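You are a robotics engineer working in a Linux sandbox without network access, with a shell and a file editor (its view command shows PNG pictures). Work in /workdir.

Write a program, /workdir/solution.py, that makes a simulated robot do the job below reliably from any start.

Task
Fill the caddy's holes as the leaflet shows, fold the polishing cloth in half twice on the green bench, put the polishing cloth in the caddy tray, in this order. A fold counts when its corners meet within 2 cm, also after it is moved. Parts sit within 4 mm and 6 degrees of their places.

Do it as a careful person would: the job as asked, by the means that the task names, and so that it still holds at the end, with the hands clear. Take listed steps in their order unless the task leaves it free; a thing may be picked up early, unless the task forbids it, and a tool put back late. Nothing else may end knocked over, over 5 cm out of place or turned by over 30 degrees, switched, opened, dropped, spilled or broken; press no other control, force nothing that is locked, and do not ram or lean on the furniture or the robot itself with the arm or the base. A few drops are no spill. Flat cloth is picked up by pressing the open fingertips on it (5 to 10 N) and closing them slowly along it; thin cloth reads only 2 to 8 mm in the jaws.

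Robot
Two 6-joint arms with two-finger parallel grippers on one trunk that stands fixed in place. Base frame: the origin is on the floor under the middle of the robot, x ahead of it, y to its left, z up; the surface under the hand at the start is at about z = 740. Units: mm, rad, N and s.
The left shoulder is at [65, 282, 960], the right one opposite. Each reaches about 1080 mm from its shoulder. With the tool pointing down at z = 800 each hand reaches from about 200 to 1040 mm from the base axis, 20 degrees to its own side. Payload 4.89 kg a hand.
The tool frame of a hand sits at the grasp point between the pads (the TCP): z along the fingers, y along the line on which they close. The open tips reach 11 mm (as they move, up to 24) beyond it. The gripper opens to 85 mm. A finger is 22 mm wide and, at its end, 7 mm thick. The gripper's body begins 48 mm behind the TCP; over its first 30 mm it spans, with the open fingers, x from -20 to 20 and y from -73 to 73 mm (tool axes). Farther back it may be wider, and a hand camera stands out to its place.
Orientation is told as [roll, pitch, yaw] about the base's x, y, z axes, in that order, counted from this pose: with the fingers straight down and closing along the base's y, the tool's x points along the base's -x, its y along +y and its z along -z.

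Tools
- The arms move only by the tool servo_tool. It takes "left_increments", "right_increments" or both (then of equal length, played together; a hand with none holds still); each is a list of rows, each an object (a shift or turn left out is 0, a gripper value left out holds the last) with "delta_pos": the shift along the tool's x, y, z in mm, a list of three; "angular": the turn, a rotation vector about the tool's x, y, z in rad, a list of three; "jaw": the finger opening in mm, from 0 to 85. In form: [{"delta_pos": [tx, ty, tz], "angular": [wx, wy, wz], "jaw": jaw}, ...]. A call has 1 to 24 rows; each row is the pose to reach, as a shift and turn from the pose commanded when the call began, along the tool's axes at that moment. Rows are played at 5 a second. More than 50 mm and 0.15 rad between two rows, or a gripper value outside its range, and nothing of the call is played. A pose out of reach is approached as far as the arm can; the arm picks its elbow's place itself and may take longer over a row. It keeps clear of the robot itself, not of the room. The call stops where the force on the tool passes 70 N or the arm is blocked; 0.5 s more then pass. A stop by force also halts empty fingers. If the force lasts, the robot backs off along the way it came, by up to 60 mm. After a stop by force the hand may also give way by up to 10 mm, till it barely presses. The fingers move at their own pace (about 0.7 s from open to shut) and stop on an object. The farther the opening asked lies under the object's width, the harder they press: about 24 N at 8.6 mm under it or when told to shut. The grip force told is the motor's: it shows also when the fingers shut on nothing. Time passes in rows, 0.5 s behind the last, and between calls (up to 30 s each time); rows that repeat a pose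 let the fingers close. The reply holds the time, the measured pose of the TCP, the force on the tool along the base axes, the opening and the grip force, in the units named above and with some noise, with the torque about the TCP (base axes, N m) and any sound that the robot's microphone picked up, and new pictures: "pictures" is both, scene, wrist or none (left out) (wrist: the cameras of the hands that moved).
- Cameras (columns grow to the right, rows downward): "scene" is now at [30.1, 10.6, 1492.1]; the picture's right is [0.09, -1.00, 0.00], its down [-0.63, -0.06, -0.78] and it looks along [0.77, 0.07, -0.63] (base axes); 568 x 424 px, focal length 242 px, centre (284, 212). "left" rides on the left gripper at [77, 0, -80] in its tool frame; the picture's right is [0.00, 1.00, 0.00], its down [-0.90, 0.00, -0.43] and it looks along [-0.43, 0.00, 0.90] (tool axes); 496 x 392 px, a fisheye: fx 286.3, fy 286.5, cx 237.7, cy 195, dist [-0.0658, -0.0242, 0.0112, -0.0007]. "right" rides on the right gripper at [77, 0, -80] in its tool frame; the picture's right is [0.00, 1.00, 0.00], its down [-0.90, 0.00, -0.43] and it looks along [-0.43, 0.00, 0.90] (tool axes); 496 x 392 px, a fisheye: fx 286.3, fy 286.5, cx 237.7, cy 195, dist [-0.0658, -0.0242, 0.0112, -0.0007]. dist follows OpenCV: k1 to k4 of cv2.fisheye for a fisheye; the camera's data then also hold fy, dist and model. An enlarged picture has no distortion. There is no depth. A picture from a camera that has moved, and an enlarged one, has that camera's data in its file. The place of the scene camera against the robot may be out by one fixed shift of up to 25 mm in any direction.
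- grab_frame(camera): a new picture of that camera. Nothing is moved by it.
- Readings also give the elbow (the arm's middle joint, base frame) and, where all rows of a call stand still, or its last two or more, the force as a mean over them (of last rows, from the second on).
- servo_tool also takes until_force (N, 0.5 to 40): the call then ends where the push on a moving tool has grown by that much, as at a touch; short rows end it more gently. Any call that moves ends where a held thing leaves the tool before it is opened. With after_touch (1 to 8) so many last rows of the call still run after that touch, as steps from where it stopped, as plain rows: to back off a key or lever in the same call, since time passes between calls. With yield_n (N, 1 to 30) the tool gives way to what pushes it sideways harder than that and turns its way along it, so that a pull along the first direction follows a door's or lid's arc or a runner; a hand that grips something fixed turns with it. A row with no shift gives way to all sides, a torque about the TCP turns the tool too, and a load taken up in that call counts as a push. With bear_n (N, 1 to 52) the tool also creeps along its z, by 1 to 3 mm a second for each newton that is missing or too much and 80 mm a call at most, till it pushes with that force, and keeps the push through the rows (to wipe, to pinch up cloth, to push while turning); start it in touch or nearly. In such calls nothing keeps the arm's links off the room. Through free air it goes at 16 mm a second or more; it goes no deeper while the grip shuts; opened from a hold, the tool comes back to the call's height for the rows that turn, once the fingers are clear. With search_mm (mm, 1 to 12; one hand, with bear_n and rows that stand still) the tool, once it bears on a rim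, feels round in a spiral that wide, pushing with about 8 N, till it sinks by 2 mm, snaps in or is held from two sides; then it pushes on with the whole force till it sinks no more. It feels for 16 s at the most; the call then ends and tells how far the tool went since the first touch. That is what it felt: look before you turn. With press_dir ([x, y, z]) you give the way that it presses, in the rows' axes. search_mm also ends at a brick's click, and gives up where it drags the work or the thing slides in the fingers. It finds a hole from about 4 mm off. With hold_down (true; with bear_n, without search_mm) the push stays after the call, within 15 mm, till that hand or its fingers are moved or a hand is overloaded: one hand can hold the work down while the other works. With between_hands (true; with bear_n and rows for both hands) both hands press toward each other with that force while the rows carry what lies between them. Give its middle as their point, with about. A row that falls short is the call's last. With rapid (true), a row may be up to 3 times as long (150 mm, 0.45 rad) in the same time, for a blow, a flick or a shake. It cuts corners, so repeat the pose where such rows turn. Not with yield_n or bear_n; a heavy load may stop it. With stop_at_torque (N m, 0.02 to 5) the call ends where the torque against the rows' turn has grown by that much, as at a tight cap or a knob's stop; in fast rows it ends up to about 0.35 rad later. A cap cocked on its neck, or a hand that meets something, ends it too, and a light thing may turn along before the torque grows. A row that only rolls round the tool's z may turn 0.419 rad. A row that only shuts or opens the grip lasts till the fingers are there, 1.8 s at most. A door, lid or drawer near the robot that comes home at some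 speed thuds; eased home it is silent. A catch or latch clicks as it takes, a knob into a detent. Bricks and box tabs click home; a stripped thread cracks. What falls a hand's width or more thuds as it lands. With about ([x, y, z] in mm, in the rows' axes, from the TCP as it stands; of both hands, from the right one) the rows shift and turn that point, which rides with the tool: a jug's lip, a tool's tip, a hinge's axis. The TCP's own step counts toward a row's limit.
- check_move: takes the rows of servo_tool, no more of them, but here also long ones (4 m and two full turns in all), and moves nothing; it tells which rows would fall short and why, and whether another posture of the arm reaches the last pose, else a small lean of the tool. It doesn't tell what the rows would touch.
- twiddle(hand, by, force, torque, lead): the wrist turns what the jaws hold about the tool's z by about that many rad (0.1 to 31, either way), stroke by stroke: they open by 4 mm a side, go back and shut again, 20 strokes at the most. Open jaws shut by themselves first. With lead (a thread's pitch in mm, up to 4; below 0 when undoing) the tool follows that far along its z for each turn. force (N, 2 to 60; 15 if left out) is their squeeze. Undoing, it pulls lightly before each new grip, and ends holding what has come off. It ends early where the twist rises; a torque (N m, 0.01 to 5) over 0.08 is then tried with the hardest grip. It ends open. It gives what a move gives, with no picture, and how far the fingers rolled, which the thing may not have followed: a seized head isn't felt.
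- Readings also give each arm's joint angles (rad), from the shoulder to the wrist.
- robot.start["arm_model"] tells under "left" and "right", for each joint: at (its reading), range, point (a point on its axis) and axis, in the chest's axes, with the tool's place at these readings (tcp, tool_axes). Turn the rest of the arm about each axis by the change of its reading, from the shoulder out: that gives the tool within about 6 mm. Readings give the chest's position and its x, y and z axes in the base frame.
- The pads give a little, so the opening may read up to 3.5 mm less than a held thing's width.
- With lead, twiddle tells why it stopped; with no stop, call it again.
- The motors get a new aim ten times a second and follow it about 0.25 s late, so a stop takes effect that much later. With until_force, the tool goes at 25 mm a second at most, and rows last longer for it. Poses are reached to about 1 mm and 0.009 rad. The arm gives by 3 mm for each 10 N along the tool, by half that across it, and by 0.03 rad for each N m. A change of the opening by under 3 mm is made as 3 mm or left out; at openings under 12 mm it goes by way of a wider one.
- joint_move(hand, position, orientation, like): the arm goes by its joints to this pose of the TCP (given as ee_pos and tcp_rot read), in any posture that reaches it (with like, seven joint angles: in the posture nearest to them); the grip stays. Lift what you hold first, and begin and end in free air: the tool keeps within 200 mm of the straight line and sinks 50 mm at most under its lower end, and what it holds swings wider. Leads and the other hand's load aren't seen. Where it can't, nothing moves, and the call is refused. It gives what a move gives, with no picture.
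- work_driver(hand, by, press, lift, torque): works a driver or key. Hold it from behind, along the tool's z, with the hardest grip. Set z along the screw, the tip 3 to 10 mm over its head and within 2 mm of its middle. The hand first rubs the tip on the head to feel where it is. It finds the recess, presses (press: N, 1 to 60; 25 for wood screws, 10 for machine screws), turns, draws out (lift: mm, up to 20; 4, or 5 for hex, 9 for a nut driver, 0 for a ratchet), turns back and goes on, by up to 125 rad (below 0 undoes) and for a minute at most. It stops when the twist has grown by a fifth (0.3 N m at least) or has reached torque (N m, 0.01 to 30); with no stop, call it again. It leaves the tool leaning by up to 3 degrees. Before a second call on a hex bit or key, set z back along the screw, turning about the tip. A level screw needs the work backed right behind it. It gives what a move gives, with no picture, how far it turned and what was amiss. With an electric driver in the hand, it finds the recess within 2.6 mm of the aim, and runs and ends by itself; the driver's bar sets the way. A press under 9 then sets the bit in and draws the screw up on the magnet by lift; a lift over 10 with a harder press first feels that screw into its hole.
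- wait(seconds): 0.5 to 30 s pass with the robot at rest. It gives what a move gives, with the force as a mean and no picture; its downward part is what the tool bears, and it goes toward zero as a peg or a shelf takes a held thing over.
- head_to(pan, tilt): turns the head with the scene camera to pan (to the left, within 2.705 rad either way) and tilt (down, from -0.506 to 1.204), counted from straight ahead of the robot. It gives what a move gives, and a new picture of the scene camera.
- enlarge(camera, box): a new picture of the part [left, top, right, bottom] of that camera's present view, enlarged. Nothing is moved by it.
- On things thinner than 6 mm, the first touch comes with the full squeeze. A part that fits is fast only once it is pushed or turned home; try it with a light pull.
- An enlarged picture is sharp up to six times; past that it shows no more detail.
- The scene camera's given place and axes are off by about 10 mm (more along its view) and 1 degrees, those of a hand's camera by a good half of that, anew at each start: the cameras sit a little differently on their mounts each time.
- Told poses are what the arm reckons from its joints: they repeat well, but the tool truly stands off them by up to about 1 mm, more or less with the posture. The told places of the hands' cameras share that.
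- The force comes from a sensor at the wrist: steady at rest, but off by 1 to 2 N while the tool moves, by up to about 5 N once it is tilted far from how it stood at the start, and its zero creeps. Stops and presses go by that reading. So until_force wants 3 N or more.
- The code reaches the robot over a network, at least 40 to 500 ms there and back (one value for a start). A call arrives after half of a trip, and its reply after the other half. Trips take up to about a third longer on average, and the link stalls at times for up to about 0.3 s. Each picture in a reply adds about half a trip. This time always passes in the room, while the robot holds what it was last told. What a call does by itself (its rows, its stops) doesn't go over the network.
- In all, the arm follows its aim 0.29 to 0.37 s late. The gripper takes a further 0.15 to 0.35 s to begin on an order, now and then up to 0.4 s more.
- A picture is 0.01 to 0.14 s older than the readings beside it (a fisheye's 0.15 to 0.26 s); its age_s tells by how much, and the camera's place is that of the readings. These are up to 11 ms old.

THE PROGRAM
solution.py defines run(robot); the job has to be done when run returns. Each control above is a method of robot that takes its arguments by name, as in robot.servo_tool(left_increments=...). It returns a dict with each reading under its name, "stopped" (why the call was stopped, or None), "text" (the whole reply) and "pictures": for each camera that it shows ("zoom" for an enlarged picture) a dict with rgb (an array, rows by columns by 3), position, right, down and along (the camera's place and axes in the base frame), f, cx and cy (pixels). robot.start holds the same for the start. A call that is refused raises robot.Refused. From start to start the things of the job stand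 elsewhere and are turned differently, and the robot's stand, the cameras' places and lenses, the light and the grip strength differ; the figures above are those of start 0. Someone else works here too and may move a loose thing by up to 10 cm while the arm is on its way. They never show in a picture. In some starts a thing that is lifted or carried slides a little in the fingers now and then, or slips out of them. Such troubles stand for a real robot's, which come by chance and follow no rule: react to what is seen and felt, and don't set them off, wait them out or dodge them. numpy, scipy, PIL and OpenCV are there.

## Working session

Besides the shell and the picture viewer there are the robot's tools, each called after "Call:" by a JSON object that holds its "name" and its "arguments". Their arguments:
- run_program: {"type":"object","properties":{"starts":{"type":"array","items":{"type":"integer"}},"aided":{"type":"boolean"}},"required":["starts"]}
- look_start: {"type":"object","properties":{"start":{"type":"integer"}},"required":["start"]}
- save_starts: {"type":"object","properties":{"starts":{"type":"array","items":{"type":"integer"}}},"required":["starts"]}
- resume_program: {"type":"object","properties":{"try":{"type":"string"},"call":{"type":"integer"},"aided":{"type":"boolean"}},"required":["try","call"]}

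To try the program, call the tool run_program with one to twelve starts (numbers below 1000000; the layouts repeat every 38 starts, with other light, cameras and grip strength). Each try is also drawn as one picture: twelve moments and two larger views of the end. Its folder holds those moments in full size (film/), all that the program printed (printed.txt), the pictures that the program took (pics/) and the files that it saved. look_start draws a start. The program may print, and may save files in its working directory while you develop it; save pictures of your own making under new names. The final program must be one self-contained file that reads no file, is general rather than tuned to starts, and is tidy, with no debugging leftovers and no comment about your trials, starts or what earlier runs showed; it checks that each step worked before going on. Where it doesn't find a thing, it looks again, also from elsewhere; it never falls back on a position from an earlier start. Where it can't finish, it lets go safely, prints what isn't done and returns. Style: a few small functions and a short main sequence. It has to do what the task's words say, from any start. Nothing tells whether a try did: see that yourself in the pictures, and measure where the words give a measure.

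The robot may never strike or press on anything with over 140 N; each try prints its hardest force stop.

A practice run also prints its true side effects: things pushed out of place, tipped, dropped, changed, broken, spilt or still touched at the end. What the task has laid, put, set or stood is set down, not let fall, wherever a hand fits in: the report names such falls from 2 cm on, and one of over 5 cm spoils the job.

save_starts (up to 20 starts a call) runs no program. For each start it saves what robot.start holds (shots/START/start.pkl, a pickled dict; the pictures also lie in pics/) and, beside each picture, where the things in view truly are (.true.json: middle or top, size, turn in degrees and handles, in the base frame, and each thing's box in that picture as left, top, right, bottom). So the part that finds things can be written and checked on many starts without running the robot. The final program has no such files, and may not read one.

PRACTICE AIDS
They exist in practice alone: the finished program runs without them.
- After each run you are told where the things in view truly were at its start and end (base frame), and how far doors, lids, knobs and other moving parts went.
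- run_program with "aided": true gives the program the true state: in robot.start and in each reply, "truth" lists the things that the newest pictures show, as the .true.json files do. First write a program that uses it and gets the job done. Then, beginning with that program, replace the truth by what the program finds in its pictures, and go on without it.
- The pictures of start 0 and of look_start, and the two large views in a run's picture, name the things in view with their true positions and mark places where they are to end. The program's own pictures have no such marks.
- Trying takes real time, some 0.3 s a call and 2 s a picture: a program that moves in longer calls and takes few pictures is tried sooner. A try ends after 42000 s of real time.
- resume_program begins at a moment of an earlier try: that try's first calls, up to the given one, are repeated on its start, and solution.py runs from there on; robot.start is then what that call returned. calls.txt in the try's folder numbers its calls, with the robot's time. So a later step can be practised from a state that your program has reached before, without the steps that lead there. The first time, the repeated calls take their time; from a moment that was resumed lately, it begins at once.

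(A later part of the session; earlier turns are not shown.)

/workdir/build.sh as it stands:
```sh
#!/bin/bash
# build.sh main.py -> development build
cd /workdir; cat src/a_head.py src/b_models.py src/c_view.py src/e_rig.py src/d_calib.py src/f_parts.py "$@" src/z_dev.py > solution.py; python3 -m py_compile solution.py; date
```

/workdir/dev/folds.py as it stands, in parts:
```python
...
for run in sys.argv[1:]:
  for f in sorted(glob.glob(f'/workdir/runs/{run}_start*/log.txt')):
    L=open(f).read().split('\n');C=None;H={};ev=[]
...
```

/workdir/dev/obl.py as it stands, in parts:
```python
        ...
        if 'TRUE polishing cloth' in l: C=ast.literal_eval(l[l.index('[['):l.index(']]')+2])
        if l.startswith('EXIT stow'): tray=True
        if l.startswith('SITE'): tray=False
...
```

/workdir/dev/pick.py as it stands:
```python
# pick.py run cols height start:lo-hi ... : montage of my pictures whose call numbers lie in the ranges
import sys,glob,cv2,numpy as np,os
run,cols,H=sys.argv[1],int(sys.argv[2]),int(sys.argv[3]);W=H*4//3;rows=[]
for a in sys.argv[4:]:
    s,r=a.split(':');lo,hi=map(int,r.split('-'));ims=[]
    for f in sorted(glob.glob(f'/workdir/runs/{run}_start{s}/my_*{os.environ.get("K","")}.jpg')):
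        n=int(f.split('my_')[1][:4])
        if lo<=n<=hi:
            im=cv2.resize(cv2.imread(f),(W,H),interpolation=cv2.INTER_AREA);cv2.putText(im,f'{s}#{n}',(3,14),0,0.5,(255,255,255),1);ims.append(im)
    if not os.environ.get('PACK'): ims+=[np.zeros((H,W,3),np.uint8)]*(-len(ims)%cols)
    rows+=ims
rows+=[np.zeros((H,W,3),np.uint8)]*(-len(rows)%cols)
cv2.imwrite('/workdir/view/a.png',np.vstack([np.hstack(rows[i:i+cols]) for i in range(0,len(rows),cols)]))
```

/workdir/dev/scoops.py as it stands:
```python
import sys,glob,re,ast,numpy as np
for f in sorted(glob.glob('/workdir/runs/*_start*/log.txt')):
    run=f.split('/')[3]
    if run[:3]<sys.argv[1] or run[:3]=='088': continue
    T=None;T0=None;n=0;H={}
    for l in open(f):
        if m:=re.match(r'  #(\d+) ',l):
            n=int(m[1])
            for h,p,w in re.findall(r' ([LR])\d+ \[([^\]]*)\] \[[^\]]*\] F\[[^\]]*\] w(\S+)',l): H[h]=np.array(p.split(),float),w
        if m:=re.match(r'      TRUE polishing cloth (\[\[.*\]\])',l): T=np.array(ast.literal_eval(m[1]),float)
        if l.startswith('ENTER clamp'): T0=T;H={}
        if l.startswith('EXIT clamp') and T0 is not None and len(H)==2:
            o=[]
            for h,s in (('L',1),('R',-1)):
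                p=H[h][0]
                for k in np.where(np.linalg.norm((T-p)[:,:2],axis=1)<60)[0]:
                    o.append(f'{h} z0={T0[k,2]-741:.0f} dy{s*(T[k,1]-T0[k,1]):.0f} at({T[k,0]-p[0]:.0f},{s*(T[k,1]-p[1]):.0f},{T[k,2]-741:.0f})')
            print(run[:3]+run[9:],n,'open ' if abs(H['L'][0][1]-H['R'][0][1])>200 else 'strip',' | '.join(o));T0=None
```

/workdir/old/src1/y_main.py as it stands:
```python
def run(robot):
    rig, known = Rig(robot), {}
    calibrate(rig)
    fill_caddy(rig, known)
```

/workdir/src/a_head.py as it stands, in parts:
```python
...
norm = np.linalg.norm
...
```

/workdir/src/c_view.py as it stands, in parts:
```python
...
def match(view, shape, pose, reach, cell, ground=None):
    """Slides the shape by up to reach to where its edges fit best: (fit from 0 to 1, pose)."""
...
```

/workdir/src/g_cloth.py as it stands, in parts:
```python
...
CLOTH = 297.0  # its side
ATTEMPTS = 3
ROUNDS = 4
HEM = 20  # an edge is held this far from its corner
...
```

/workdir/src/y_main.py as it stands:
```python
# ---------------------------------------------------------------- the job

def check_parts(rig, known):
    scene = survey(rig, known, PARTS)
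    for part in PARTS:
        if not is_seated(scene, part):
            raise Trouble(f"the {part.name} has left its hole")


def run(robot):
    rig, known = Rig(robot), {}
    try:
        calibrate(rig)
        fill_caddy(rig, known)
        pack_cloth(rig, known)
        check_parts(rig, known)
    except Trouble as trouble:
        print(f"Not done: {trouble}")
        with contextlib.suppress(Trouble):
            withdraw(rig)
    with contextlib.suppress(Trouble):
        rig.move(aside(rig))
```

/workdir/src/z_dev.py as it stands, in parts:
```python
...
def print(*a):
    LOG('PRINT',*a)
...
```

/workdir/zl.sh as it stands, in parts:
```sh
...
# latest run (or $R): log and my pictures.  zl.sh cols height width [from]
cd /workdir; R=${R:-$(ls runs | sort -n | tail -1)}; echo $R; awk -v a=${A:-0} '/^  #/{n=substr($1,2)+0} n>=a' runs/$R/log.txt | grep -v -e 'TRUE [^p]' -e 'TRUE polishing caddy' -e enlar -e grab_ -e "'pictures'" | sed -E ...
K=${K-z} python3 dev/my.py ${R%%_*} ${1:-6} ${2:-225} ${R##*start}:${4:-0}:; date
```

View /workdir/view/a.png

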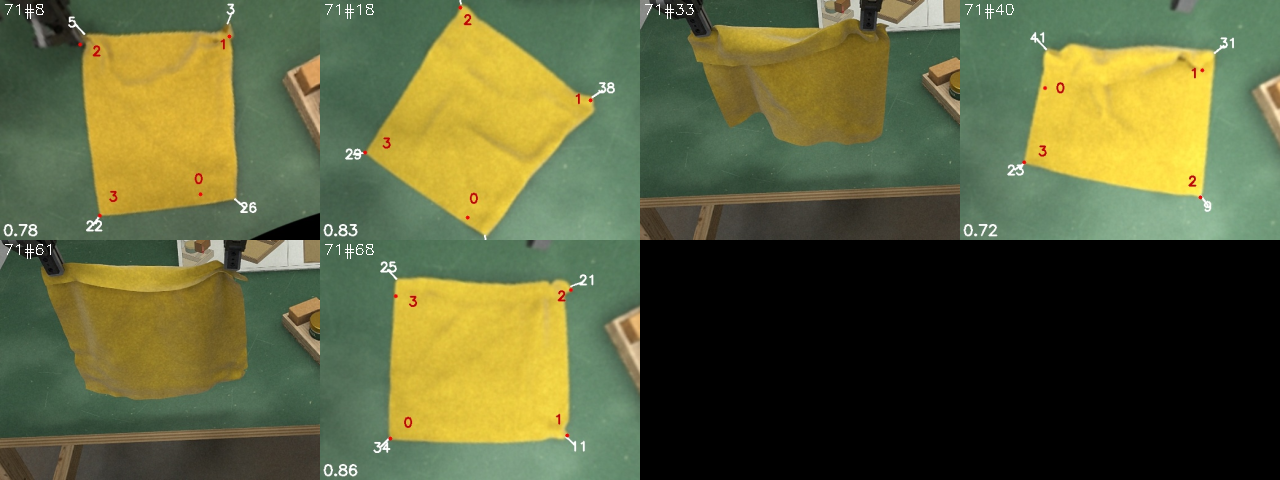

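```bash
cd /workdir; sed -i 's/^ROUNDS = 4/ROUNDS = 18/; s/^ATTEMPTS = 3/ATTEMPTS = 4/' src/g_cloth.py; ./build.sh src/g_cloth.py src/y_main.py; python3 -m pyflakes solution.py 2>&1 | head; df -h /workdir | tail -1
```

```text
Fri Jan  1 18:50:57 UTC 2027
python3.13: No module named pyflakes
/dev/vda        252G  2.6G   79G   4% /
```

Call:
{"name": "run_program", "arguments": {"starts": [76,78,79,80,81,83,84,85,87,88], "aided": true}}

```text
start 76: the program ran to its end; ended at 844 s after 321 calls; force stops 0; side effects: none; picture: runs/100_start76/film.png
truly, at the start (base frame, mm): polishing caddy middle [767.0, -276.0, 754.0], turned -172.0 degrees; shellac bottle middle [718.0, -39.0, 798.0], turned -84.0 degrees; oil dropper middle [851.0, 420.0, 791.0], turned -8.0 degrees; beeswax jar middle [902.0, 326.0, 767.0], turned -168.0 degrees; cork block middle [847.0, 226.0, 762.0], turned -57.0 degrees; polishing cloth middle [637.0, 325.0, 760.0], its own corners [[568.0, 421.0, 741.0], [669.0, 353.0, 741.0], [614.0, 224.0, 741.0], [697.0, 249.0, 746.0]], 18% lying open; green bench top [878.0, 80.0, 740.0], turned -90.0 degrees; caddy tray top [761.0, -238.0, 746.0], turned -172.0 degrees
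truly, at the end (base frame, mm): polishing caddy middle [767.0, -276.0, 754.0], turned -172.0 degrees; shellac bottle middle [862.0, -373.0, 804.0], turned -106.0 degrees; oil dropper middle [813.0, -379.0, 797.0], turned -75.0 degrees; beeswax jar middle [758.0, -388.0, 773.0], turned 140.0 degrees; cork block middle [701.0, -395.0, 768.0], turned -172.0 degrees; polishing cloth middle [758.0, -240.0, 751.0], its own corners [[822.0, -164.0, 755.0], [819.0, -174.0, 754.0], [817.0, -165.0, 755.0], [818.0, -168.0, 753.0]], 26% lying open; green bench top [878.0, 80.0, 740.0], turned -90.0 degrees; caddy tray top [762.0, -238.0, 746.0], turned -172.0 degrees
real 1796

start 78: the program ran to its end; ended at 858 s after 352 calls; force stops 0; side effects: none; picture: runs/100_start78/film.png
truly, at the start (base frame, mm): polishing caddy middle [760.0, -164.0, 754.0], turned -46.0 degrees; shellac bottle middle [839.0, 551.0, 798.0], turned -118.0 degrees; oil dropper middle [864.0, 90.0, 791.0], turned -152.0 degrees; beeswax jar middle [898.0, 197.0, 767.0], turned -154.0 degrees; cork block middle [792.0, 146.0, 762.0], turned 151.0 degrees; polishing cloth middle [640.0, 329.0, 761.0], its own corners [[613.0, 417.0, 741.0], [691.0, 344.0, 742.0], [605.0, 221.0, 741.0], [631.0, 257.0, 765.0]], 17% lying open; green bench top [878.0, 80.0, 740.0], turned -90.0 degrees; caddy tray top [732.0, -191.0, 746.0], turned -46.0 degrees
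truly, at the end (base frame, mm): polishing caddy middle [760.0, -164.0, 754.0], turned -46.0 degrees; shellac bottle middle [782.0, -32.0, 804.0], turned -149.0 degrees; oil dropper middle [815.0, -65.0, 797.0], turned -168.0 degrees; beeswax jar middle [853.0, -105.0, 773.0], turned -170.0 degrees; cork block middle [895.0, -147.0, 768.0], turned 134.0 degrees; polishing cloth middle [725.0, -198.0, 752.0], its own corners [[741.0, -104.0, 755.0], [738.0, -106.0, 754.0], [728.0, -102.0, 759.0], [727.0, -105.0, 758.0]], 26% lying open; green bench top [878.0, 80.0, 740.0], turned -90.0 degrees; caddy tray top [732.0, -191.0, 746.0], turned -46.0 degrees
real 2243

start 79: the program ran to its end; ended at 701 s after 257 calls; force stops 0; side effects: none; picture: runs/100_start79/film.png
truly, at the start (base frame, mm): polishing caddy middle [728.0, -328.0, 754.0], turned -149.0 degrees; shellac bottle middle [854.0, 124.0, 798.0], turned 82.0 degrees; oil dropper middle [798.0, -10.0, 791.0], turned -31.0 degrees; beeswax jar middle [727.0, -91.0, 767.0], turned 75.0 degrees; cork block middle [832.0, 266.0, 762.0], turned 55.0 degrees; polishing cloth middle [646.0, 165.0, 756.0], its own corners [[605.0, 254.0, 741.0], [695.0, 187.0, 741.0], [619.0, 59.0, 741.0], [621.0, 78.0, 747.0]], 20% lying open; green bench top [878.0, -20.0, 740.0], turned -90.0 degrees; caddy tray top [708.0, -294.0, 746.0], turned -149.0 degrees
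truly, at the end (base frame, mm): polishing caddy middle [728.0, -328.0, 754.0], turned -150.0 degrees; shellac bottle middle [852.0, -381.0, 804.0], turned 52.0 degrees; oil dropper middle [810.0, -405.0, 797.0], turned -31.0 degrees; beeswax jar middle [762.0, -433.0, 773.0], turned 14.0 degrees; cork block middle [712.0, -464.0, 768.0], turned 30.0 degrees; polishing cloth middle [707.0, -292.0, 749.0], its own corners [[733.0, -196.0, 752.0], [726.0, -198.0, 751.0], [733.0, -203.0, 756.0], [732.0, -205.0, 755.0]], 26% lying open; green bench top [878.0, -20.0, 740.0], turned -90.0 degrees; caddy tray top [708.0, -294.0, 746.0], turned -150.0 degrees
real 1592

start 80: the program ran to its end; ended at 872 s after 365 calls; force stops 0; side effects: none; picture: runs/100_start80/film.png
truly, at the start (base frame, mm): polishing caddy middle [757.0, -415.0, 754.0], turned 34.0 degrees; shellac bottle middle [810.0, -43.0, 798.0], turned 24.0 degrees; oil dropper middle [928.0, -30.0, 791.0], turned 136.0 degrees; beeswax jar middle [866.0, 223.0, 767.0], turned -143.0 degrees; cork block middle [815.0, 43.0, 762.0], turned -20.0 degrees; polishing cloth middle [634.0, 184.0, 758.0], its own corners [[593.0, 288.0, 741.0], [672.0, 198.0, 740.0], [579.0, 105.0, 741.0], [643.0, 104.0, 771.0]], 19% lying open; green bench top [878.0, -20.0, 740.0], turned -90.0 degrees; caddy tray top [779.0, -447.0, 746.0], turned 34.0 degrees
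truly, at the end (base frame, mm): polishing caddy middle [757.0, -415.0, 754.0], turned 34.0 degrees; shellac bottle middle [631.0, -369.0, 804.0], turned -2.0 degrees; oil dropper middle [671.0, -342.0, 797.0], turned -84.0 degrees; beeswax jar middle [717.0, -311.0, 773.0], turned 160.0 degrees; cork block middle [765.0, -279.0, 768.0], turned 34.0 degrees; polishing cloth middle [780.0, -449.0, 749.0], its own corners [[694.0, -421.0, 763.0], [700.0, -434.0, 747.0], [685.0, -426.0, 753.0], [691.0, -430.0, 759.0]], 26% lying open; green bench top [878.0, -20.0, 740.0], turned -90.0 degrees; caddy tray top [779.0, -448.0, 746.0], turned 34.0 degrees
real 2286

start 81: the program ran to its end; ended at 836 s after 296 calls; force stops 0; side effects: none; picture: runs/100_start81/film.png
truly, at the start (base frame, mm): polishing caddy middle [782.0, -483.0, 754.0], turned -61.0 degrees; shellac bottle middle [905.0, -194.0, 798.0], turned -20.0 degrees; oil dropper middle [737.0, -243.0, 791.0], turned -24.0 degrees; beeswax jar middle [755.0, -114.0, 767.0], turned -158.0 degrees; cork block middle [738.0, 207.0, 762.0], turned 136.0 degrees; polishing cloth middle [664.0, 19.0, 754.0], its own corners [[636.0, 133.0, 741.0], [706.0, 51.0, 741.0], [642.0, -95.0, 741.0], [620.0, -77.0, 741.0]], 29% lying open; green bench top [878.0, -120.0, 740.0], turned -90.0 degrees; caddy tray top [748.0, -502.0, 746.0], turned -61.0 degrees
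truly, at the end (base frame, mm): polishing caddy middle [782.0, -482.0, 754.0], turned -61.0 degrees; shellac bottle middle [839.0, -359.0, 804.0], turned -21.0 degrees; oil dropper middle [862.0, -401.0, 797.0], turned -70.0 degrees; beeswax jar middle [887.0, -450.0, 773.0], turned 170.0 degrees; cork block middle [918.0, -502.0, 768.0], turned 119.0 degrees; polishing cloth middle [744.0, -499.0, 749.0], its own corners [[771.0, -406.0, 753.0], [778.0, -407.0, 752.0], [775.0, -405.0, 747.0], [775.0, -417.0, 752.0]], 27% lying open; green bench top [878.0, -120.0, 740.0], turned -90.0 degrees; caddy tray top [748.0, -501.0, 746.0], turned -61.0 degrees
real 2039

start 83: the program ran to its end; ended at 925 s after 383 calls; force stops 0; side effects: none; picture: runs/100_start83/film.png
truly, at the start (base frame, mm): polishing caddy middle [759.0, -244.0, 754.0], turned -88.0 degrees; shellac bottle middle [819.0, 472.0, 798.0], turned 89.0 degrees; oil dropper middle [811.0, -82.0, 791.0], turned -52.0 degrees; beeswax jar middle [752.0, 273.0, 767.0], turned 167.0 degrees; cork block middle [826.0, 194.0, 762.0], turned -76.0 degrees; polishing cloth middle [643.0, 232.0, 759.0], its own corners [[590.0, 311.0, 741.0], [674.0, 248.0, 743.0], [598.0, 126.0, 741.0], [687.0, 162.0, 767.0]], 17% lying open; green bench top [878.0, 30.0, 740.0], turned -90.0 degrees; caddy tray top [720.0, -246.0, 746.0], turned -88.0 degrees
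truly, at the end (base frame, mm): polishing caddy middle [771.0, -249.0, 754.0], turned -91.0 degrees; shellac bottle middle [881.0, -172.0, 804.0], turned 26.0 degrees; oil dropper middle [880.0, -221.0, 797.0], turned 9.0 degrees; beeswax jar middle [879.0, -275.0, 773.0], turned 175.0 degrees; cork block middle [877.0, -333.0, 768.0], turned 89.0 degrees; polishing cloth middle [729.0, -254.0, 749.0], its own corners [[664.0, -179.0, 748.0], [662.0, -182.0, 753.0], [662.0, -184.0, 755.0], [670.0, -194.0, 759.0]], 26% lying open; green bench top [878.0, 30.0, 740.0], turned -90.0 degrees; caddy tray top [732.0, -248.0, 746.0], turned -91.0 degrees
real 1857

start 84: the program ran to its end; ended at 1154 s after 473 calls; force stops 0; side effects: none; picture: runs/100_start84/film.png
truly, at the start (base frame, mm): polishing caddy middle [760.0, -347.0, 754.0], turned -49.0 degrees; shellac bottle middle [858.0, -40.0, 798.0], turned -110.0 degrees; oil dropper middle [781.0, 127.0, 791.0], turned -106.0 degrees; beeswax jar middle [984.0, 183.0, 767.0], turned 77.0 degrees; cork block middle [806.0, 207.0, 762.0], turned 166.0 degrees; polishing cloth middle [636.0, 135.0, 758.0], its own corners [[593.0, 227.0, 741.0], [682.0, 177.0, 741.0], [608.0, 34.0, 741.0], [636.0, 56.0, 757.0]], 18% lying open; green bench top [878.0, -20.0, 740.0], turned -90.0 degrees; caddy tray top [730.0, -372.0, 746.0], turned -49.0 degrees
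truly, at the end (base frame, mm): polishing caddy middle [760.0, -347.0, 754.0], turned -49.0 degrees; shellac bottle middle [792.0, -216.0, 804.0], turned -114.0 degrees; oil dropper middle [821.0, -252.0, 797.0], turned -169.0 degrees; beeswax jar middle [857.0, -294.0, 773.0], turned 39.0 degrees; cork block middle [897.0, -339.0, 768.0], turned 131.0 degrees; polishing cloth middle [725.0, -373.0, 749.0], its own corners [[737.0, -282.0, 750.0], [739.0, -279.0, 748.0], [738.0, -276.0, 747.0], [743.0, -278.0, 747.0]], 27% lying open; green bench top [878.0, -20.0, 740.0], turned -90.0 degrees; caddy tray top [730.0, -372.0, 746.0], turned -49.0 degrees
real 3336

start 85: the program ran to its end; ended at 814 s after 294 calls; force stops 0; side effects: none; picture: runs/100_start85/film.png
truly, at the start (base frame, mm): polishing caddy middle [834.0, -494.0, 754.0], turned 74.0 degrees; shellac bottle middle [897.0, -123.0, 798.0], turned -85.0 degrees; oil dropper middle [799.0, -267.0, 791.0], turned -96.0 degrees; beeswax jar middle [861.0, 126.0, 767.0], turned 18.0 degrees; cork block middle [970.0, -9.0, 762.0], turned 44.0 degrees; polishing cloth middle [662.0, 30.0, 757.0], its own corners [[623.0, 131.0, 741.0], [706.0, 81.0, 742.0], [625.0, -75.0, 741.0], [620.0, -77.0, 741.0]], 28% lying open; caddy tray top [872.0, -504.0, 746.0], turned 74.0 degrees
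truly, at the end (base frame, mm): polishing caddy middle [834.0, -494.0, 754.0], turned 74.0 degrees; shellac bottle middle [709.0, -540.0, 804.0], turned -116.0 degrees; oil dropper middle [722.0, -493.0, 797.0], turned 172.0 degrees; beeswax jar middle [736.0, -439.0, 773.0], turned -73.0 degrees; cork block middle [752.0, -384.0, 768.0], turned 74.0 degrees; polishing cloth middle [870.0, -502.0, 751.0], its own corners [[948.0, -444.0, 747.0], [942.0, -447.0, 753.0], [942.0, -443.0, 751.0], [940.0, -444.0, 748.0]], 25% lying open; green bench top [928.0, -120.0, 740.0], turned -90.0 degrees; caddy tray top [872.0, -504.0, 746.0], turned 74.0 degrees
real 1860

start 87: the program ran to its end; ended at 576 s after 260 calls; force stops 0; side effects: none; picture: runs/100_start87/film.png
truly, at the start (base frame, mm): polishing caddy middle [796.0, -263.0, 754.0], turned 82.0 degrees; shellac bottle middle [790.0, 194.0, 798.0], turned -120.0 degrees; oil dropper middle [685.0, -47.0, 791.0], turned -140.0 degrees; beeswax jar middle [877.0, -41.0, 767.0], turned -114.0 degrees; cork block middle [902.0, 344.0, 762.0], turned 93.0 degrees; polishing cloth middle [653.0, 227.0, 757.0], its own corners [[639.0, 335.0, 741.0], [710.0, 241.0, 743.0], [632.0, 116.0, 741.0], [662.0, 146.0, 762.0]], 20% lying open; green bench top [878.0, -20.0, 740.0], turned -90.0 degrees; caddy tray top [835.0, -268.0, 746.0], turned 82.0 degrees
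truly, at the end (base frame, mm): polishing caddy middle [796.0, -263.0, 754.0], turned 82.0 degrees; shellac bottle middle [679.0, -327.0, 804.0], turned -157.0 degrees; oil dropper middle [683.0, -279.0, 797.0], turned -87.0 degrees; beeswax jar middle [690.0, -225.0, 773.0], turned -92.0 degrees; cork block middle [699.0, -167.0, 768.0], turned -97.0 degrees; polishing cloth middle [830.0, -263.0, 751.0], its own corners [[912.0, -209.0, 747.0], [910.0, -209.0, 753.0], [909.0, -208.0, 758.0], [900.0, -215.0, 757.0]], 25% lying open; green bench top [878.0, -20.0, 740.0], turned -90.0 degrees; caddy tray top [835.0, -268.0, 746.0], turned 82.0 degrees
real 1535

start 88: the program ran to its end; ended at 1285 s after 501 calls; force stops 0; side effects: none; picture: runs/100_start88/film.png
truly, at the start (base frame, mm): polishing caddy middle [785.0, -68.0, 754.0], turned 95.0 degrees; shellac bottle middle [989.0, 117.0, 798.0], turned 68.0 degrees; oil dropper middle [878.0, 110.0, 791.0], turned 128.0 degrees; beeswax jar middle [865.0, 245.0, 767.0], turned 105.0 degrees; cork block middle [863.0, 433.0, 762.0], turned 144.0 degrees; polishing cloth middle [726.0, 307.0, 762.0], its own corners [[700.0, 401.0, 741.0], [776.0, 313.0, 741.0], [674.0, 205.0, 741.0], [718.0, 225.0, 774.0]], 19% lying open; green bench top [928.0, 80.0, 740.0], turned -90.0 degrees; caddy tray top [824.0, -65.0, 746.0], turned 95.0 degrees
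truly, at the end (base frame, mm): polishing caddy middle [785.0, -68.0, 754.0], turned 95.0 degrees; shellac bottle middle [684.0, -156.0, 804.0], turned 41.0 degrees; oil dropper middle [680.0, -107.0, 797.0], turned 145.0 degrees; beeswax jar middle [675.0, -53.0, 773.0], turned 61.0 degrees; cork block middle [671.0, 5.0, 768.0], turned 95.0 degrees; polishing cloth middle [828.0, -66.0, 750.0], its own corners [[760.0, -141.0, 748.0], [766.0, -124.0, 763.0], [765.0, -138.0, 758.0], [760.0, -138.0, 754.0]], 26% lying open; green bench top [928.0, 80.0, 740.0], turned -90.0 degrees; caddy tray top [824.0, -65.0, 746.0], turned 95.0 degrees
real 3666
```

```bash
cd /workdir; python3 dev/story.py 100; python3 dev/scoops.py 100
```

```text
76: 
   SITE#136(528,-63) s.17 l0 one s.52 r? s.44 r1 sp255 s.75 L3 R2 s.83 n(285,29,11) F#204 n(287,12,0) (reach#225) n(281,11,2) n(282,3,0) fold<7 2> s.5 s.5 slide<8 3> F#250 n(143,3,6) n(137,12,13) n(140,0,6) fold<6> s.26 s.25 slide<7> stow<10> s.24 STOWED#318:82.
78: 
   SITE#92(528,99) s.16 l2w32 l2 one s.42 r0w36 r0 s.38 r1x r1w8 sp255 s.34 l0w26 l0 sp254 s.77 n(239,30,38) SWIVEL s.81 r? one s.44 l0w31 l0 s.42 l1w9 sp254 s.78 n(292,10,0) F#228 n(292,2,22) n(284,6,0) n(282,0,0) fold<13 7> s.5 s.5 slide<9 3> F#278 n(140,28,0) n(137,28,24) n(144,0,3) fold<15> s.25 s.26 slide<17> stow<14> s.24 STOWED#349:93.
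79: [#76 the cork block is not in the jaws] 
   SITE#104(529,-90) s.19 l0 one s.36 r? s.78 n(296,0,8) F#141 n(293,25,0) n(284,21,33) n(286,4,0) fold<10 6> s.49 s.49 slide<10 6> F#187 n(147,0,11) n(136,27,36) n(130,0,6) fold<14> s.26 s.26 slide<13> stow<10> s.24 STOWED#254:78.
80: 
   SITE#106(527,-90) s.18 l0 one s.43 r? s.42 r1 sp255 s.68 l? s.48 r0 s.35 l1 sp254 s.8 n(293,17,0) F#203 n(291,0,0) n(274,30,17) [#232 the cloth's edge does not lie flat] 
   SITE#242(527,-90) s.98 n(292,30,12) F#249 n(290,12,13) n(289,7,32) n(292,0,0) fold<21 14> s.51 s.5 slide<14 22> F#295 n(142,0,11) n(144,8,14) n(142,10,3) fold<18> s.26 s.26 slide<32> stow<21> s.24 STOWED#362:84.
81: 
   SITE#106(528,-90) s.27 l3w3 one s.47 r1 s.46 r0 sp253 s.41 l1 l1 s.78 n(294,8,0) F#180 n(292,0,28) n(286,2,1) n(286,0,0) fold<3 6> s.5 s.5 slide<2 5> F#226 n(145,0,2) n(140,0,3) n(138,0,20) fold<9> s.26 s.26 slide<9> stow<13> s.24 STOWED#293:82.
83: [#75 stopped in row 9 (right hand): the held th] [#143 the beeswax jar is not where it was] 
   SITE#205(526,-40) s.15 l0 one s.33 r2w37 r2w23 r2 s.35 l1w35 l1 l1 s.91 n(290,31,0) F#266 n(288,17,0) (reach#287) n(291,0,0) n(290,0,0) fold<11 13> s.5 s.5 slide<4 13> F#312 n(143,0,7) n(142,0,14) n(144,9,6) fold<14> s.26 s.26 slide<17> stow<20> s.24 STOWED#380:84.
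84: [#58 the beeswax jar is not in the jaws] [#88 stopped in row 7 (right hand): the held th] 
   SITE#150(527,-86) s.16 l0 one s.25 r?x r? [#177 stopped in row 15 (right hand): the held t] one 
   SITE#189(527,-86) s.28 l2w33 l2 one s.34 r? s.26 r?w11 s.19 r0 s.2 l2 s.2 r0 s.2 l2w30 l2 s.33 r3 sp254 s.47 l0 sp254 s.73 SWIVEL s.83 L2 R1w3 s.8 n(290,4,32) F#357 n(290,0,7) n(287,0,4) n(288,0,7) fold<3 3> s.5 s.5 slide<3 1> F#403 n(140,25,0) n(140,0,12) n(139,0,0) fold<6> s.26 s.26 slide<7> stow<8> s.24 STOWED#470:88.
85: 
   SITE#106(577,-90) s.27 l0w34 l0 one s.43 r? s.52 r1 sp254 s.7 L3 R2 s.83 n(289,22,18) F#180 n(290,12,5) n(286,8,23) n(285,4,3) fold<3 2> s.5 s.5 slide<3 2> F#225 n(144,12,8) n(143,11,13) n(142,8,6) fold<4> s.26 s.25 slide<6> stow<9> s.23 STOWED#291:83.
87: 
   SITE#91(526,-85) s.19 l0 one s.32 r2 s.39 l1x l3 s.88 n(289,27,23) F#144 n(290,11,12) (reach#165) n(290,0,0) n(289,0,0) fold<6 4> s.51 s.5 slide<5 5> F#190 n(143,0,0) n(142,0,25) n(141,20,2) fold<7> s.26 s.25 slide<9> stow<17> s.23 STOWED#257:85.
88: [#20 stopped in row 5 (left hand): the held thi] (thud#54) [#54 stopped in row 4 (left hand): the held thi] 
   SITE#135(577,105) s.18 l2w32 l2 one s.39 r? s.46 one s.41 r? [#176 stopped in row 24 (right hand): the held t] one 
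   SITE#188(577,104) s.39 l0 one s.39 r? s.34 one s.34 r?x r?x r?w3 s.41 l3 sp216 s.75 L0 R1 s.86 n(289,0,4) F#298 n(289,0,0) (reach#319) [#322 the fingers have missed the cloth] 
   SITE#328(576,104) s.84 l0 one s.35 r2 s.35 l3 sp254 s.8 n(291,28,0) F#384 (reach#385) n(285,13,33) (reach#405) n(288,1,1) n(289,0,0) fold<7 15> s.5 s.49 slide<7 14> F#430 n(144,7,1) n(139,6,7) n(139,7,5) fold<17> s.25 s.25 slide<19> stow<23> s.24 STOWED#498:88.
10076 228 open  L z0=-1 dy7 at(16,17,18) | R z0=-3 dy-4 at(15,6,17)
10076 272 strip L z0=-1 dy0 at(8,10,10) | L z0=-6 dy-1 at(6,7,11)
10078 255 open  L z0=-1 dy1 at(9,7,11) | R z0=-3 dy-1 at(16,7,3)
10078 303 strip L z0=-8 dy0 at(3,6,17) | L z0=-7 dy-2 at(1,4,20)
10079 165 open  L z0=-11 dy3 at(12,9,7) | R z0=-1 dy-1 at(13,9,4)
10079 208 strip L z0=-4 dy-2 at(4,6,10) | L z0=-4 dy0 at(7,2,9)
10080 227 open  L z0=-6 dy-2 at(10,8,9) | R z0=2 dy1 at(14,6,4)
10080 273 open  L z0=8 dy-12 at(11,-4,8) | R z0=8 dy1 at(13,9,4)
10080 316 strip L z0=12 dy3 at(6,13,10) | L z0=0 dy0 at(6,5,9)
10081 204 open  L z0=-5 dy-2 at(12,6,7) | R z0=-10 dy-3 at(13,7,4)
10081 247 strip L z0=-2 dy-2 at(2,4,10) | L z0=0 dy-2 at(5,1,10)
10083 290 open  L z0=-5 dy-7 at(13,3,28) | R z0=2 dy-7 at(21,-1,27)
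10083 334 strip L z0=-10 dy-1 at(5,7,11) | L z0=3 dy-3 at(6,-2,11)
10084 381 open  L z0=-1 dy-3 at(12,7,8) | R z0=-14 dy3 at(11,9,4)
10084 424 strip L z0=-7 dy-2 at(2,8,12) | L z0=-10 dy2 at(7,12,9)
10085 203 open  L z0=-3 dy-1 at(11,5,6) | R z0=-6 dy-2 at(11,9,4)
10085 245 strip L z0=-7 dy-1 at(5,6,8) | L z0=-10 dy-1 at(7,4,7)
10087 168 open  L z0=-5 dy-1 at(11,9,12) | R z0=-7 dy-0 at(14,8,7)
10087 211 strip L z0=-9 dy0 at(4,6,9) | L z0=-4 dy-2 at(4,2,10)
10088 408 open  L z0=1 dy7 at(13,12,19) | R z0=9 dy-1 at(8,3,15)
10088 452 strip L z0=8 dy0 at(8,8,10) | L z0=-14 dy-1 at(5,9,12)
```

```bash
cd /workdir; cat > dev/stack.py <<'E'
# stack.py RUN...: the corner stack by stage; corners listed bottom layer first, in the stack's frame (u along the bisector inward, v to its left, z)
import sys,glob,re,ast,numpy as np
for run in sys.argv[1:]:
  for f in sorted(glob.glob(f'/workdir/runs/{run}_start*/log.txt'),key=lambda f:int(f.split('start')[1].split('/')[0])):
    T=None;S={};hand=None;st=False
    for l in open(f):
        if m:=re.match(r'      TRUE polishing cloth (\[\[.*\]\])',l): T=np.array(ast.literal_eval(m[1]),float)
        if m:=re.match(r'FOLDED (\S+) (.*)',l):
            S['f1' if float(m[1])>200 else 'f2']=np.array(ast.literal_eval(m[2]),float)
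        if l.startswith('ENTER stow'): st=True
        if st and l.startswith('EXIT slide_out'): S['slid']=T
        if st and l.startswith('EXIT clamp'): S['clamp']=T
        if l.startswith('EXIT stow'): S['end']=T;st=False
        if l.startswith('TRAY'): S['tray']=l.strip()
    if 'end' not in S: continue
    print(f.split('/')[3],S['tray'].replace('np.float64','')[:40])
    a=S['f1'];b=S['f2']
    print('  f1',a.astype(int).tolist());print('  f2',(b-[0,74,0]).astype(int).tolist())
    for k in ('slid','clamp','end'):
        c=S[k];z=746 if k=='end' else 740
        print('  '+k,(c-[*c.mean(0)[:2],z]).round().astype(int).tolist(),round(max(np.linalg.norm(p-q) for p in c for q in c)))
E
python3 dev/stack.py 100 | sed 's/, /,/g; s/\],\[/ | /g; s/\[\[//; s/\]\]//'
```

```text
100_start76 TRAY ((2.7),45,0,0.4,(14.90587554804
  f1 1,151,1 | -3,-143,3 | -2,-143,1 | -1,144,1
  f2 -3,-1,8 | 2,1,11 | -4,-1,10 | 1,-1,7
  slid -2,-1,3 | 2,3,7 | -2,-2,5 | 2,0,3 7
  clamp -1,0,7 | 2,2,8 | -3,-2,8 | 2,0,7 6
  end 3,4,9 | 0,-6,8 | -2,3,9 | -1,0,7 10
100_start78 TRAY ((2.2),315,0,0.4,(15.5414246530
  f1 0,147,13 | -1,143,1 | 0,-140,11 | 0,-146,15
  f2 -2,1,3 | -5,-2,3 | -7,-4,9 | -11,-7,11
  slid 4,8,1 | 3,3,1 | -3,-4,4 | -4,-7,5 17
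  clamp 4,9,5 | 4,3,5 | -4,-4,7 | -4,-8,8 19
  end 8,0,9 | 4,-2,8 | -6,2,13 | -6,-1,12 14
100_start79 TRAY ((2.3),45,0,0.4,(13.32879743130
  f1 -4,144,1 | 6,146,2 | -8,-147,5 | -2,-145,4
  f2 -1,-4,5 | -3,-13,4 | 1,0,6 | 2,-4,5
  slid -2,1,2 | 2,-8,1 | -2,4,4 | 1,2,3 13
  clamp -1,1,7 | 3,-8,6 | -2,5,8 | 1,2,7 14
  end 2,4,6 | -5,2,5 | 2,-2,10 | 1,-4,9 10
100_start80 TRAY ((3.9),315,0,0.4,(14.7008251907
  f1 -1,-140,16 | 4,137,10 | -13,146,1 | 5,-147,5
  f2 5,1,17 | -1,-6,1 | -2,1,3 | -3,-5,7
  slid 0,6,15 | 10,-4,-14 | -6,2,-1 | -4,-3,4 32
  clamp -3,6,8 | 12,-4,4 | -5,2,7 | -4,-2,8 18
  end 2,7,17 | 8,-6,1 | -8,2,7 | -2,-2,13 21
100_start81 TRAY ((2.5),315,0,0.4,(11.5840975146
  f1 -6,-187,4 | -18,110,1 | -17,108,3 | -2,-183,6
  f2 -6,-2,5 | 2,3,5 | -1,-3,1 | 3,-5,6
  slid -4,-4,4 | -1,4,4 | 0,0,-2 | 4,0,5 9
  clamp -4,-4,8 | 0,5,6 | 1,-1,6 | 4,0,7 10
  end -4,3,7 | 3,2,6 | 0,4,1 | 0,-8,6 13
100_start83 TRAY ((2.8),45,0,0.4,(15.45343738899
  f1 -2,141,10 | -1,146,1 | -1,-147,4 | 7,-142,13
  f2 0,-1,3 | -3,-1,5 | -4,-2,7 | 1,-10,13
  slid 0,3,-4 | -2,1,2 | -3,0,4 | 6,-4,10 17
  clamp 0,3,8 | -3,1,9 | -3,0,10 | 5,-4,9 9
  end 0,6,2 | -2,3,7 | -2,1,9 | 6,-9,13 20
100_start84 TRAY ((2.0),315,0,0.4,(15.2039345350
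  f1 -6,-144,3 | -9,-144,1 | -3,147,2 | 0,148,3
  f2 1,0,3 | 1,3,2 | -2,1,1 | 5,0,1
  slid 0,0,0 | -2,1,-2 | -2,-2,-4 | 4,2,-6 7
  clamp 0,0,8 | -2,1,8 | -2,-3,7 | 3,1,6 6
  end -2,-3,4 | 0,0,2 | -1,3,1 | 4,1,1 8
100_start85 TRAY ((4.8),135,12,0.55,(14.06486060
  f1 -2,145,3 | -2,-145,1 | 0,-144,1 | 0,144,1
  f2 0,-2,1 | -1,-2,5 | -2,-4,2 | 0,-5,2
  slid 1,1,-4 | -1,1,2 | -2,-2,-1 | 1,-1,-2 6
  clamp 2,2,6 | -1,0,8 | -2,-2,7 | 2,-1,6 6
  end 5,0,1 | -1,-2,7 | -1,2,5 | -3,0,2 9
100_start87 TRAY ((3.7),135,0,0.55,(20.113233938
  f1 -3,144,6 | 0,145,1 | -3,-148,4 | 0,-146,5
  f2 0,-2,3 | -2,-3,5 | -5,-2,8 | 1,-6,8
  slid 1,3,-1 | 0,1,3 | -4,-2,5 | 4,-1,6 9
  clamp 1,2,6 | -1,0,7 | -4,-2,8 | 3,-2,7 7
  end 4,1,1 | 2,1,7 | 1,2,12 | -8,-5,11 17
100_start88 TRAY ((4.6),315,0,0.4,(15.2259737021
  f1 5,151,2 | -3,-137,14 | -5,-144,1 | 0,147,1
  f2 -2,-3,3 | 8,-3,17 | -4,-2,10 | 0,0,9
  slid -2,-2,-1 | 6,4,15 | -2,-3,5 | -2,2,5 19
  clamp 0,-1,7 | 5,3,7 | -3,-3,8 | -2,2,8 10
  end -3,-6,2 | 3,11,17 | 2,-3,12 | -3,-3,8 23
```

```bash
cd /workdir; PACK=1 K='[zt]' python3 dev/pick.py 100 6 190 80:318-365 83:336-385 88:454-501 87:213-260
```

```text
(no output)
```

View /workdir/view/a.png

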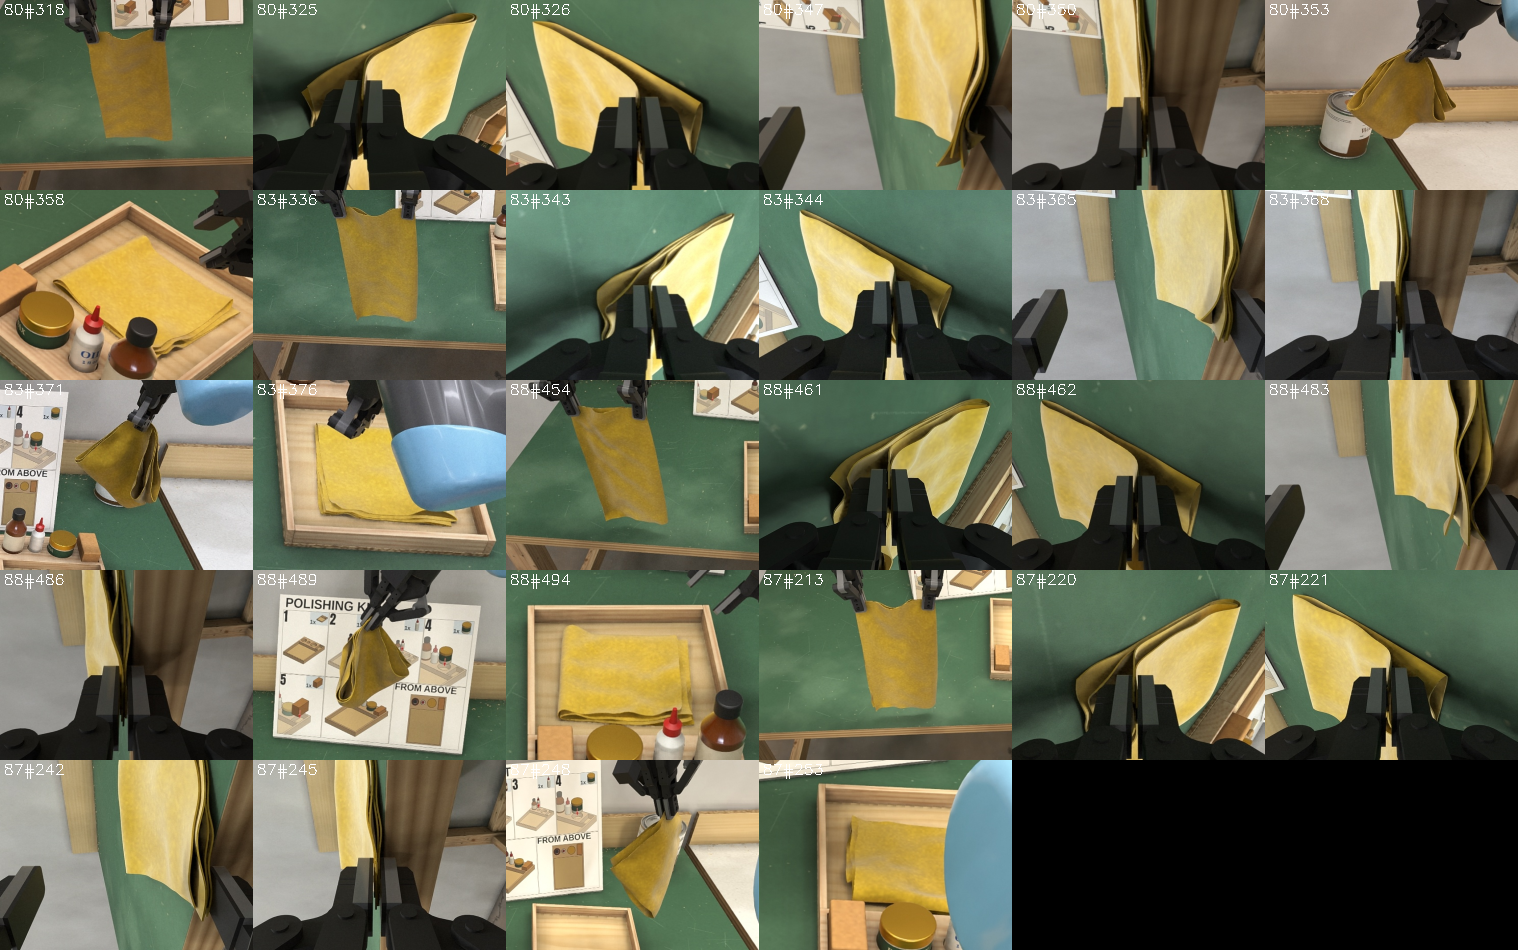

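```bash
cd /workdir; for a in 76:216:227 83:278:289 88:308:323 88:385:385 88:396:407; do IFS=: read s lo hi <<<$a; echo == $s; awk -v a=$lo -v b=$hi '/^  #/{n=substr($1,2)+0} n>=a&&n<=b' runs/100_start$s/log.txt | grep -v -e enlar -e 'TRUE [^p]' -e caddy | sed -E 's/servo t=[0-9.]+\/[0-9]+ //; s/ F\[[^]]*\]//g; s/approached as far as the arm can//; s/      TRUE polishing cloth/   T/; s/, /,/g' | cut -c1-260; done; grep -h TILT runs/100_*/log.txt | tr '\n' ' '
```

```text
== 76
  #216 L17 [528.6 296.9 901.4] [ 29  -6 -93] w70.5 g0 R17 [528.7 -52.5 901.2] [-29  -6  93] w69.9 g0 
  #217 L6 [506.5 195.8 751.1] [ 63  -3 -96] w70.5 g0 
  #218 L24 [523.9 232.1 781.4] [ 63  -3 -96] w70.5 g0 
   T [[517,264,738],[516,-23,738],[729,-19,742],[737,254,742]] 0.83 760.0
  #219 L6 [524.0 256.7 781.7] [ 63  -3 -96] w70.5 g0 
   T [[518,269,745],[516,-23,738],[729,-19,742],[737,254,742]] 0.83 760.0
   T [[519,269,745],[516,-23,738],[729,-19,742],[737,254,742]] 0.83 760.0
  #221 R8 [494.9 47.2 749.9] [-80  -1  97] w69.9 g0 
  #222 R24 [512.8 13.6 780.3] [-80  -1  97] w69.9 g0 
   T [[519,269,745],[516,-22,740],[729,-19,742],[737,254,742]] 0.83 760.0
  #223 R7 [513.1 -12.2 780.0] [-80  -1  97] w69.9 g0 
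   T [[519,269,745],[516,-23,746],[729,-19,742],[737,254,742]] 0.83 760.0
  #225 L21 [511.4 256.2 768.1] [ 63  -3 -96] w23.9 g0 R21 [502.3 -14.0 760.4] [-81  -1  97] w24.4 g0  left hand out of reach,: row 13 (row 13: joint 4 at its end (1 is at the shoulder); short by 4.0 mm and 0.0 rad)
   T [[523,267,748],[516,-21,749],[729,-19,742],[737,254,742]] 0.83 760.0
  #226 L3 [511.4 256.2 768.1] [ 63  -3 -96] w1.6 g40 R3 [502.1 -14.0 760.6] [-81  -1  97] w1.6 g40 
   T [[527,273,759],[517,-20,758],[728,-19,742],[737,254,742]] 0.83 761.0
== 83
  #278 L17 [527.3 320.6 901.1] [ 29  -6 -93] w70.8 g0 R17 [527.6 -29.7 901.9] [-29  -6  93] w70.0 g0 
  #279 L6 [503.7 220.3 750.8] [ 63  -3 -96] w70.8 g0 
  #280 L24 [524.1 252.3 782.0] [ 63  -3 -96] w70.8 g0 
   T [[515,290,741],[798,279,756],[801,-10,747],[514,4,743]] 0.96 756.0
  #281 L7 [523.7 280.4 782.3] [ 63  -3 -96] w70.8 g0 
   T [[516,292,747],[798,279,756],[801,-10,747],[514,4,743]] 0.96 756.0
  #283 R8 [492.9 69.9 749.3] [-80  -1  96] w70.0 g0 
  #284 R24 [512.8 41.3 780.1] [-80  -1  97] w70.0 g0 
   T [[516,292,747],[798,279,756],[801,-10,747],[516,3,748]] 0.97 756.0
  #285 R8 [512.4 11.2 779.8] [-81  -1  97] w70.0 g0 
   T [[516,292,747],[798,279,756],[801,-10,747],[519,3,753]] 0.96 756.0
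   T [[516,291,747],[798,279,756],[801,-10,747],[519,3,753]] 0.96 756.0
  #287 L21 [518.6 280.4 776.1] [ 63  -3 -96] w45.6 g0 R21 [505.9 10.0 770.7] [-80  -1  97] w45.2 g0  left hand out of reach,: row 7 (row 7: joint 4 at its end (1 is at the shoulder); short by 4.0 mm and 0.0 rad)
   T [[517,289,752],[798,279,756],[801,-10,747],[518,5,755]] 0.96 756.0
  #288 L3 [518.6 280.4 776.1] [ 63  -3 -96] w1.6 g24 R3 [506.0 10.0 770.8] [-80  -1  97] w1.6 g24 
   T [[532,283,769],[798,279,756],[801,-10,747],[527,11,768]] 0.95 771.0
== 88
  #308 check t=None/1990  left hand would fall short: row 2,3 (row 2: joint 4 at its end (1 is at the shoulder); short by 15.0 mm and 0.052 rad; another posture of the arm reaches the last pose)
  #309 check t=None/1990  every row is in reach
TILT 1.1
  #310 L17 [578.2 465.2 901.2] [ 29  -6 -93] w70.0 g0 R17 [577.8 114.3 901.3] [-29  -6  94] w70.3 g0 
  #311 L6 [555.1 364.3 751.6] [ 63  -3 -96] w70.0 g0 
  #312 L24 [575.0 395.3 781.4] [ 63  -3 -96] w70.0 g0 
   T [[807,436,755],[785,169,742],[566,142,733],[566,432,739]] 0.88 761.0
  #313 L8 [575.0 425.0 781.4] [ 63  -3 -96] w70.0 g0 
   T [[807,436,755],[785,169,742],[566,142,733],[567,435,748]] 0.88 761.0
  #315 R8 [545.1 213.8 749.9] [-80  -1  96] w70.3 g0 
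   T [[807,436,755],[785,169,742],[566,142,733],[567,434,748]] 0.88 761.0
  #316 R24 [562.7 180.5 779.4] [-81  -1  97] w70.3 g0 
   T [[807,436,755],[785,169,742],[566,140,735],[567,432,748]] 0.88 761.0
  #317 R7 [563.4 154.3 779.2] [-81  -1  97] w70.3 g0 
   T [[807,436,755],[785,169,742],[571,136,731],[567,432,748]] 0.88 761.0
  #319 L21 [559.1 425.5 765.8] [ 63  -3 -96] w17.5 g0 R21 [551.5 152.9 758.1] [-80  -1  97] w17.2 g0  left hand out of reach,: row 15 (row 15: the arm would meet the robot's body; short by 4.0 mm and 0.0 rad)
   T [[807,436,755],[785,169,742],[569,136,736],[569,431,753]] 0.88 761.0
  #320 L3 [559.1 425.5 765.8] [ 63  -3 -96] w1.7 g25 R3 [551.5 152.9 758.0] [-80  -1  97] w0.0 g19 
   T [[807,436,755],[785,169,742],[569,136,749],[569,430,761]] 0.88 761.0
PRINT Trying again: the fingers have missed the cloth
  #323 L2 [559.1 425.5 765.8] [ 63  -3 -96] w11.6 g0 R2 [551.5 152.9 758.0] [-80  -1  97] w11.9 g0 
   T [[807,436,755],[785,169,742],[569,136,739],[567,429,757]] 0.88 761.0
== 88
  #385 L9 [731.6 374.1 934.4] [0 0 0] w60.1 g0 R9 [727.2 183.7 931.0] [ 0  0 -2] w60.4 g0  right hand out of reach,: row 7 (row 7: joint 3 at its end (1 is at the shoulder); short by 6.0 mm and 0.035 rad)
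== 88
  #396 L17 [576.8 462.6 901.3] [ 29  -6 -94] w70.0 g0 R17 [576.5 115.6 901.3] [-29  -6  93] w70.3 g0 
  #397 L6 [555.4 362.5 751.7] [ 63  -3 -96] w70.0 g0 
  #398 L24 [574.1 392.0 781.5] [ 63  -3 -96] w70.0 g0 
   T [[568,433,747],[557,153,750],[838,138,763],[837,407,763]] 0.89 763.0
  #399 L8 [574.7 422.3 781.6] [ 63  -3 -96] w70.0 g0 
   T [[568,437,750],[557,153,750],[838,138,763],[837,407,763]] 0.89 763.0
   T [[568,437,750],[557,153,749],[838,138,763],[837,407,763]] 0.89 763.0
  #401 R8 [543.2 216.5 750.7] [-80  -1  97] w70.3 g0 
  #402 R24 [563.5 185.9 779.4] [-81  -1  96] w70.3 g0 
   T [[567,436,750],[563,147,755],[838,138,763],[837,407,763]] 0.89 763.0
  #403 R8 [563.7 156.1 779.4] [-81  -1  96] w70.3 g0 
   T [[567,436,750],[565,151,762],[838,138,763],[837,407,763]] 0.89 763.0
  #405 L21 [558.7 423.5 766.0] [ 63  -3 -96] w17.5 g0 R21 [551.6 154.4 758.0] [-80  -1  97] w17.2 g0  left hand out of reach,: row 15 (row 15: the arm would meet the robot's body; short by 3.0 mm and 0.0 rad)
   T [[570,437,754],[566,155,763],[838,138,763],[837,407,763]] 0.89 763.0
  #406 L3 [558.7 423.5 766.0] [ 63  -3 -96] w1.7 g24 R3 [551.7 154.3 758.0] [-80  -1  97] w1.7 g25 
   T [[572,436,760],[560,151,756],[838,138,763],[837,407,763]] 0.89 763.0
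TILT 1.1 TILT 1.1 TILT 1.3 TILT 0.8 TILT 0.8 TILT 1.3 TILT 1.1 TILT 1.2 TILT 1.3 TILT 1.1 TILT 1.1 TILT 1.2 TILT 1.3 TILT 1.1 TILT 1.2 TILT 1.3 TILT 1.1 TILT 1.1 TILT 1.3 TILT 1.1 TILT 1.2 TILT 1.3 TILT 1.2 TILT 1.3 TILT 1.3 TILT 1.1 TILT 1.2 TILT 1.3 TILT 1.1 TILT 1.1 TILT 1.1 TILT 1.3 
```

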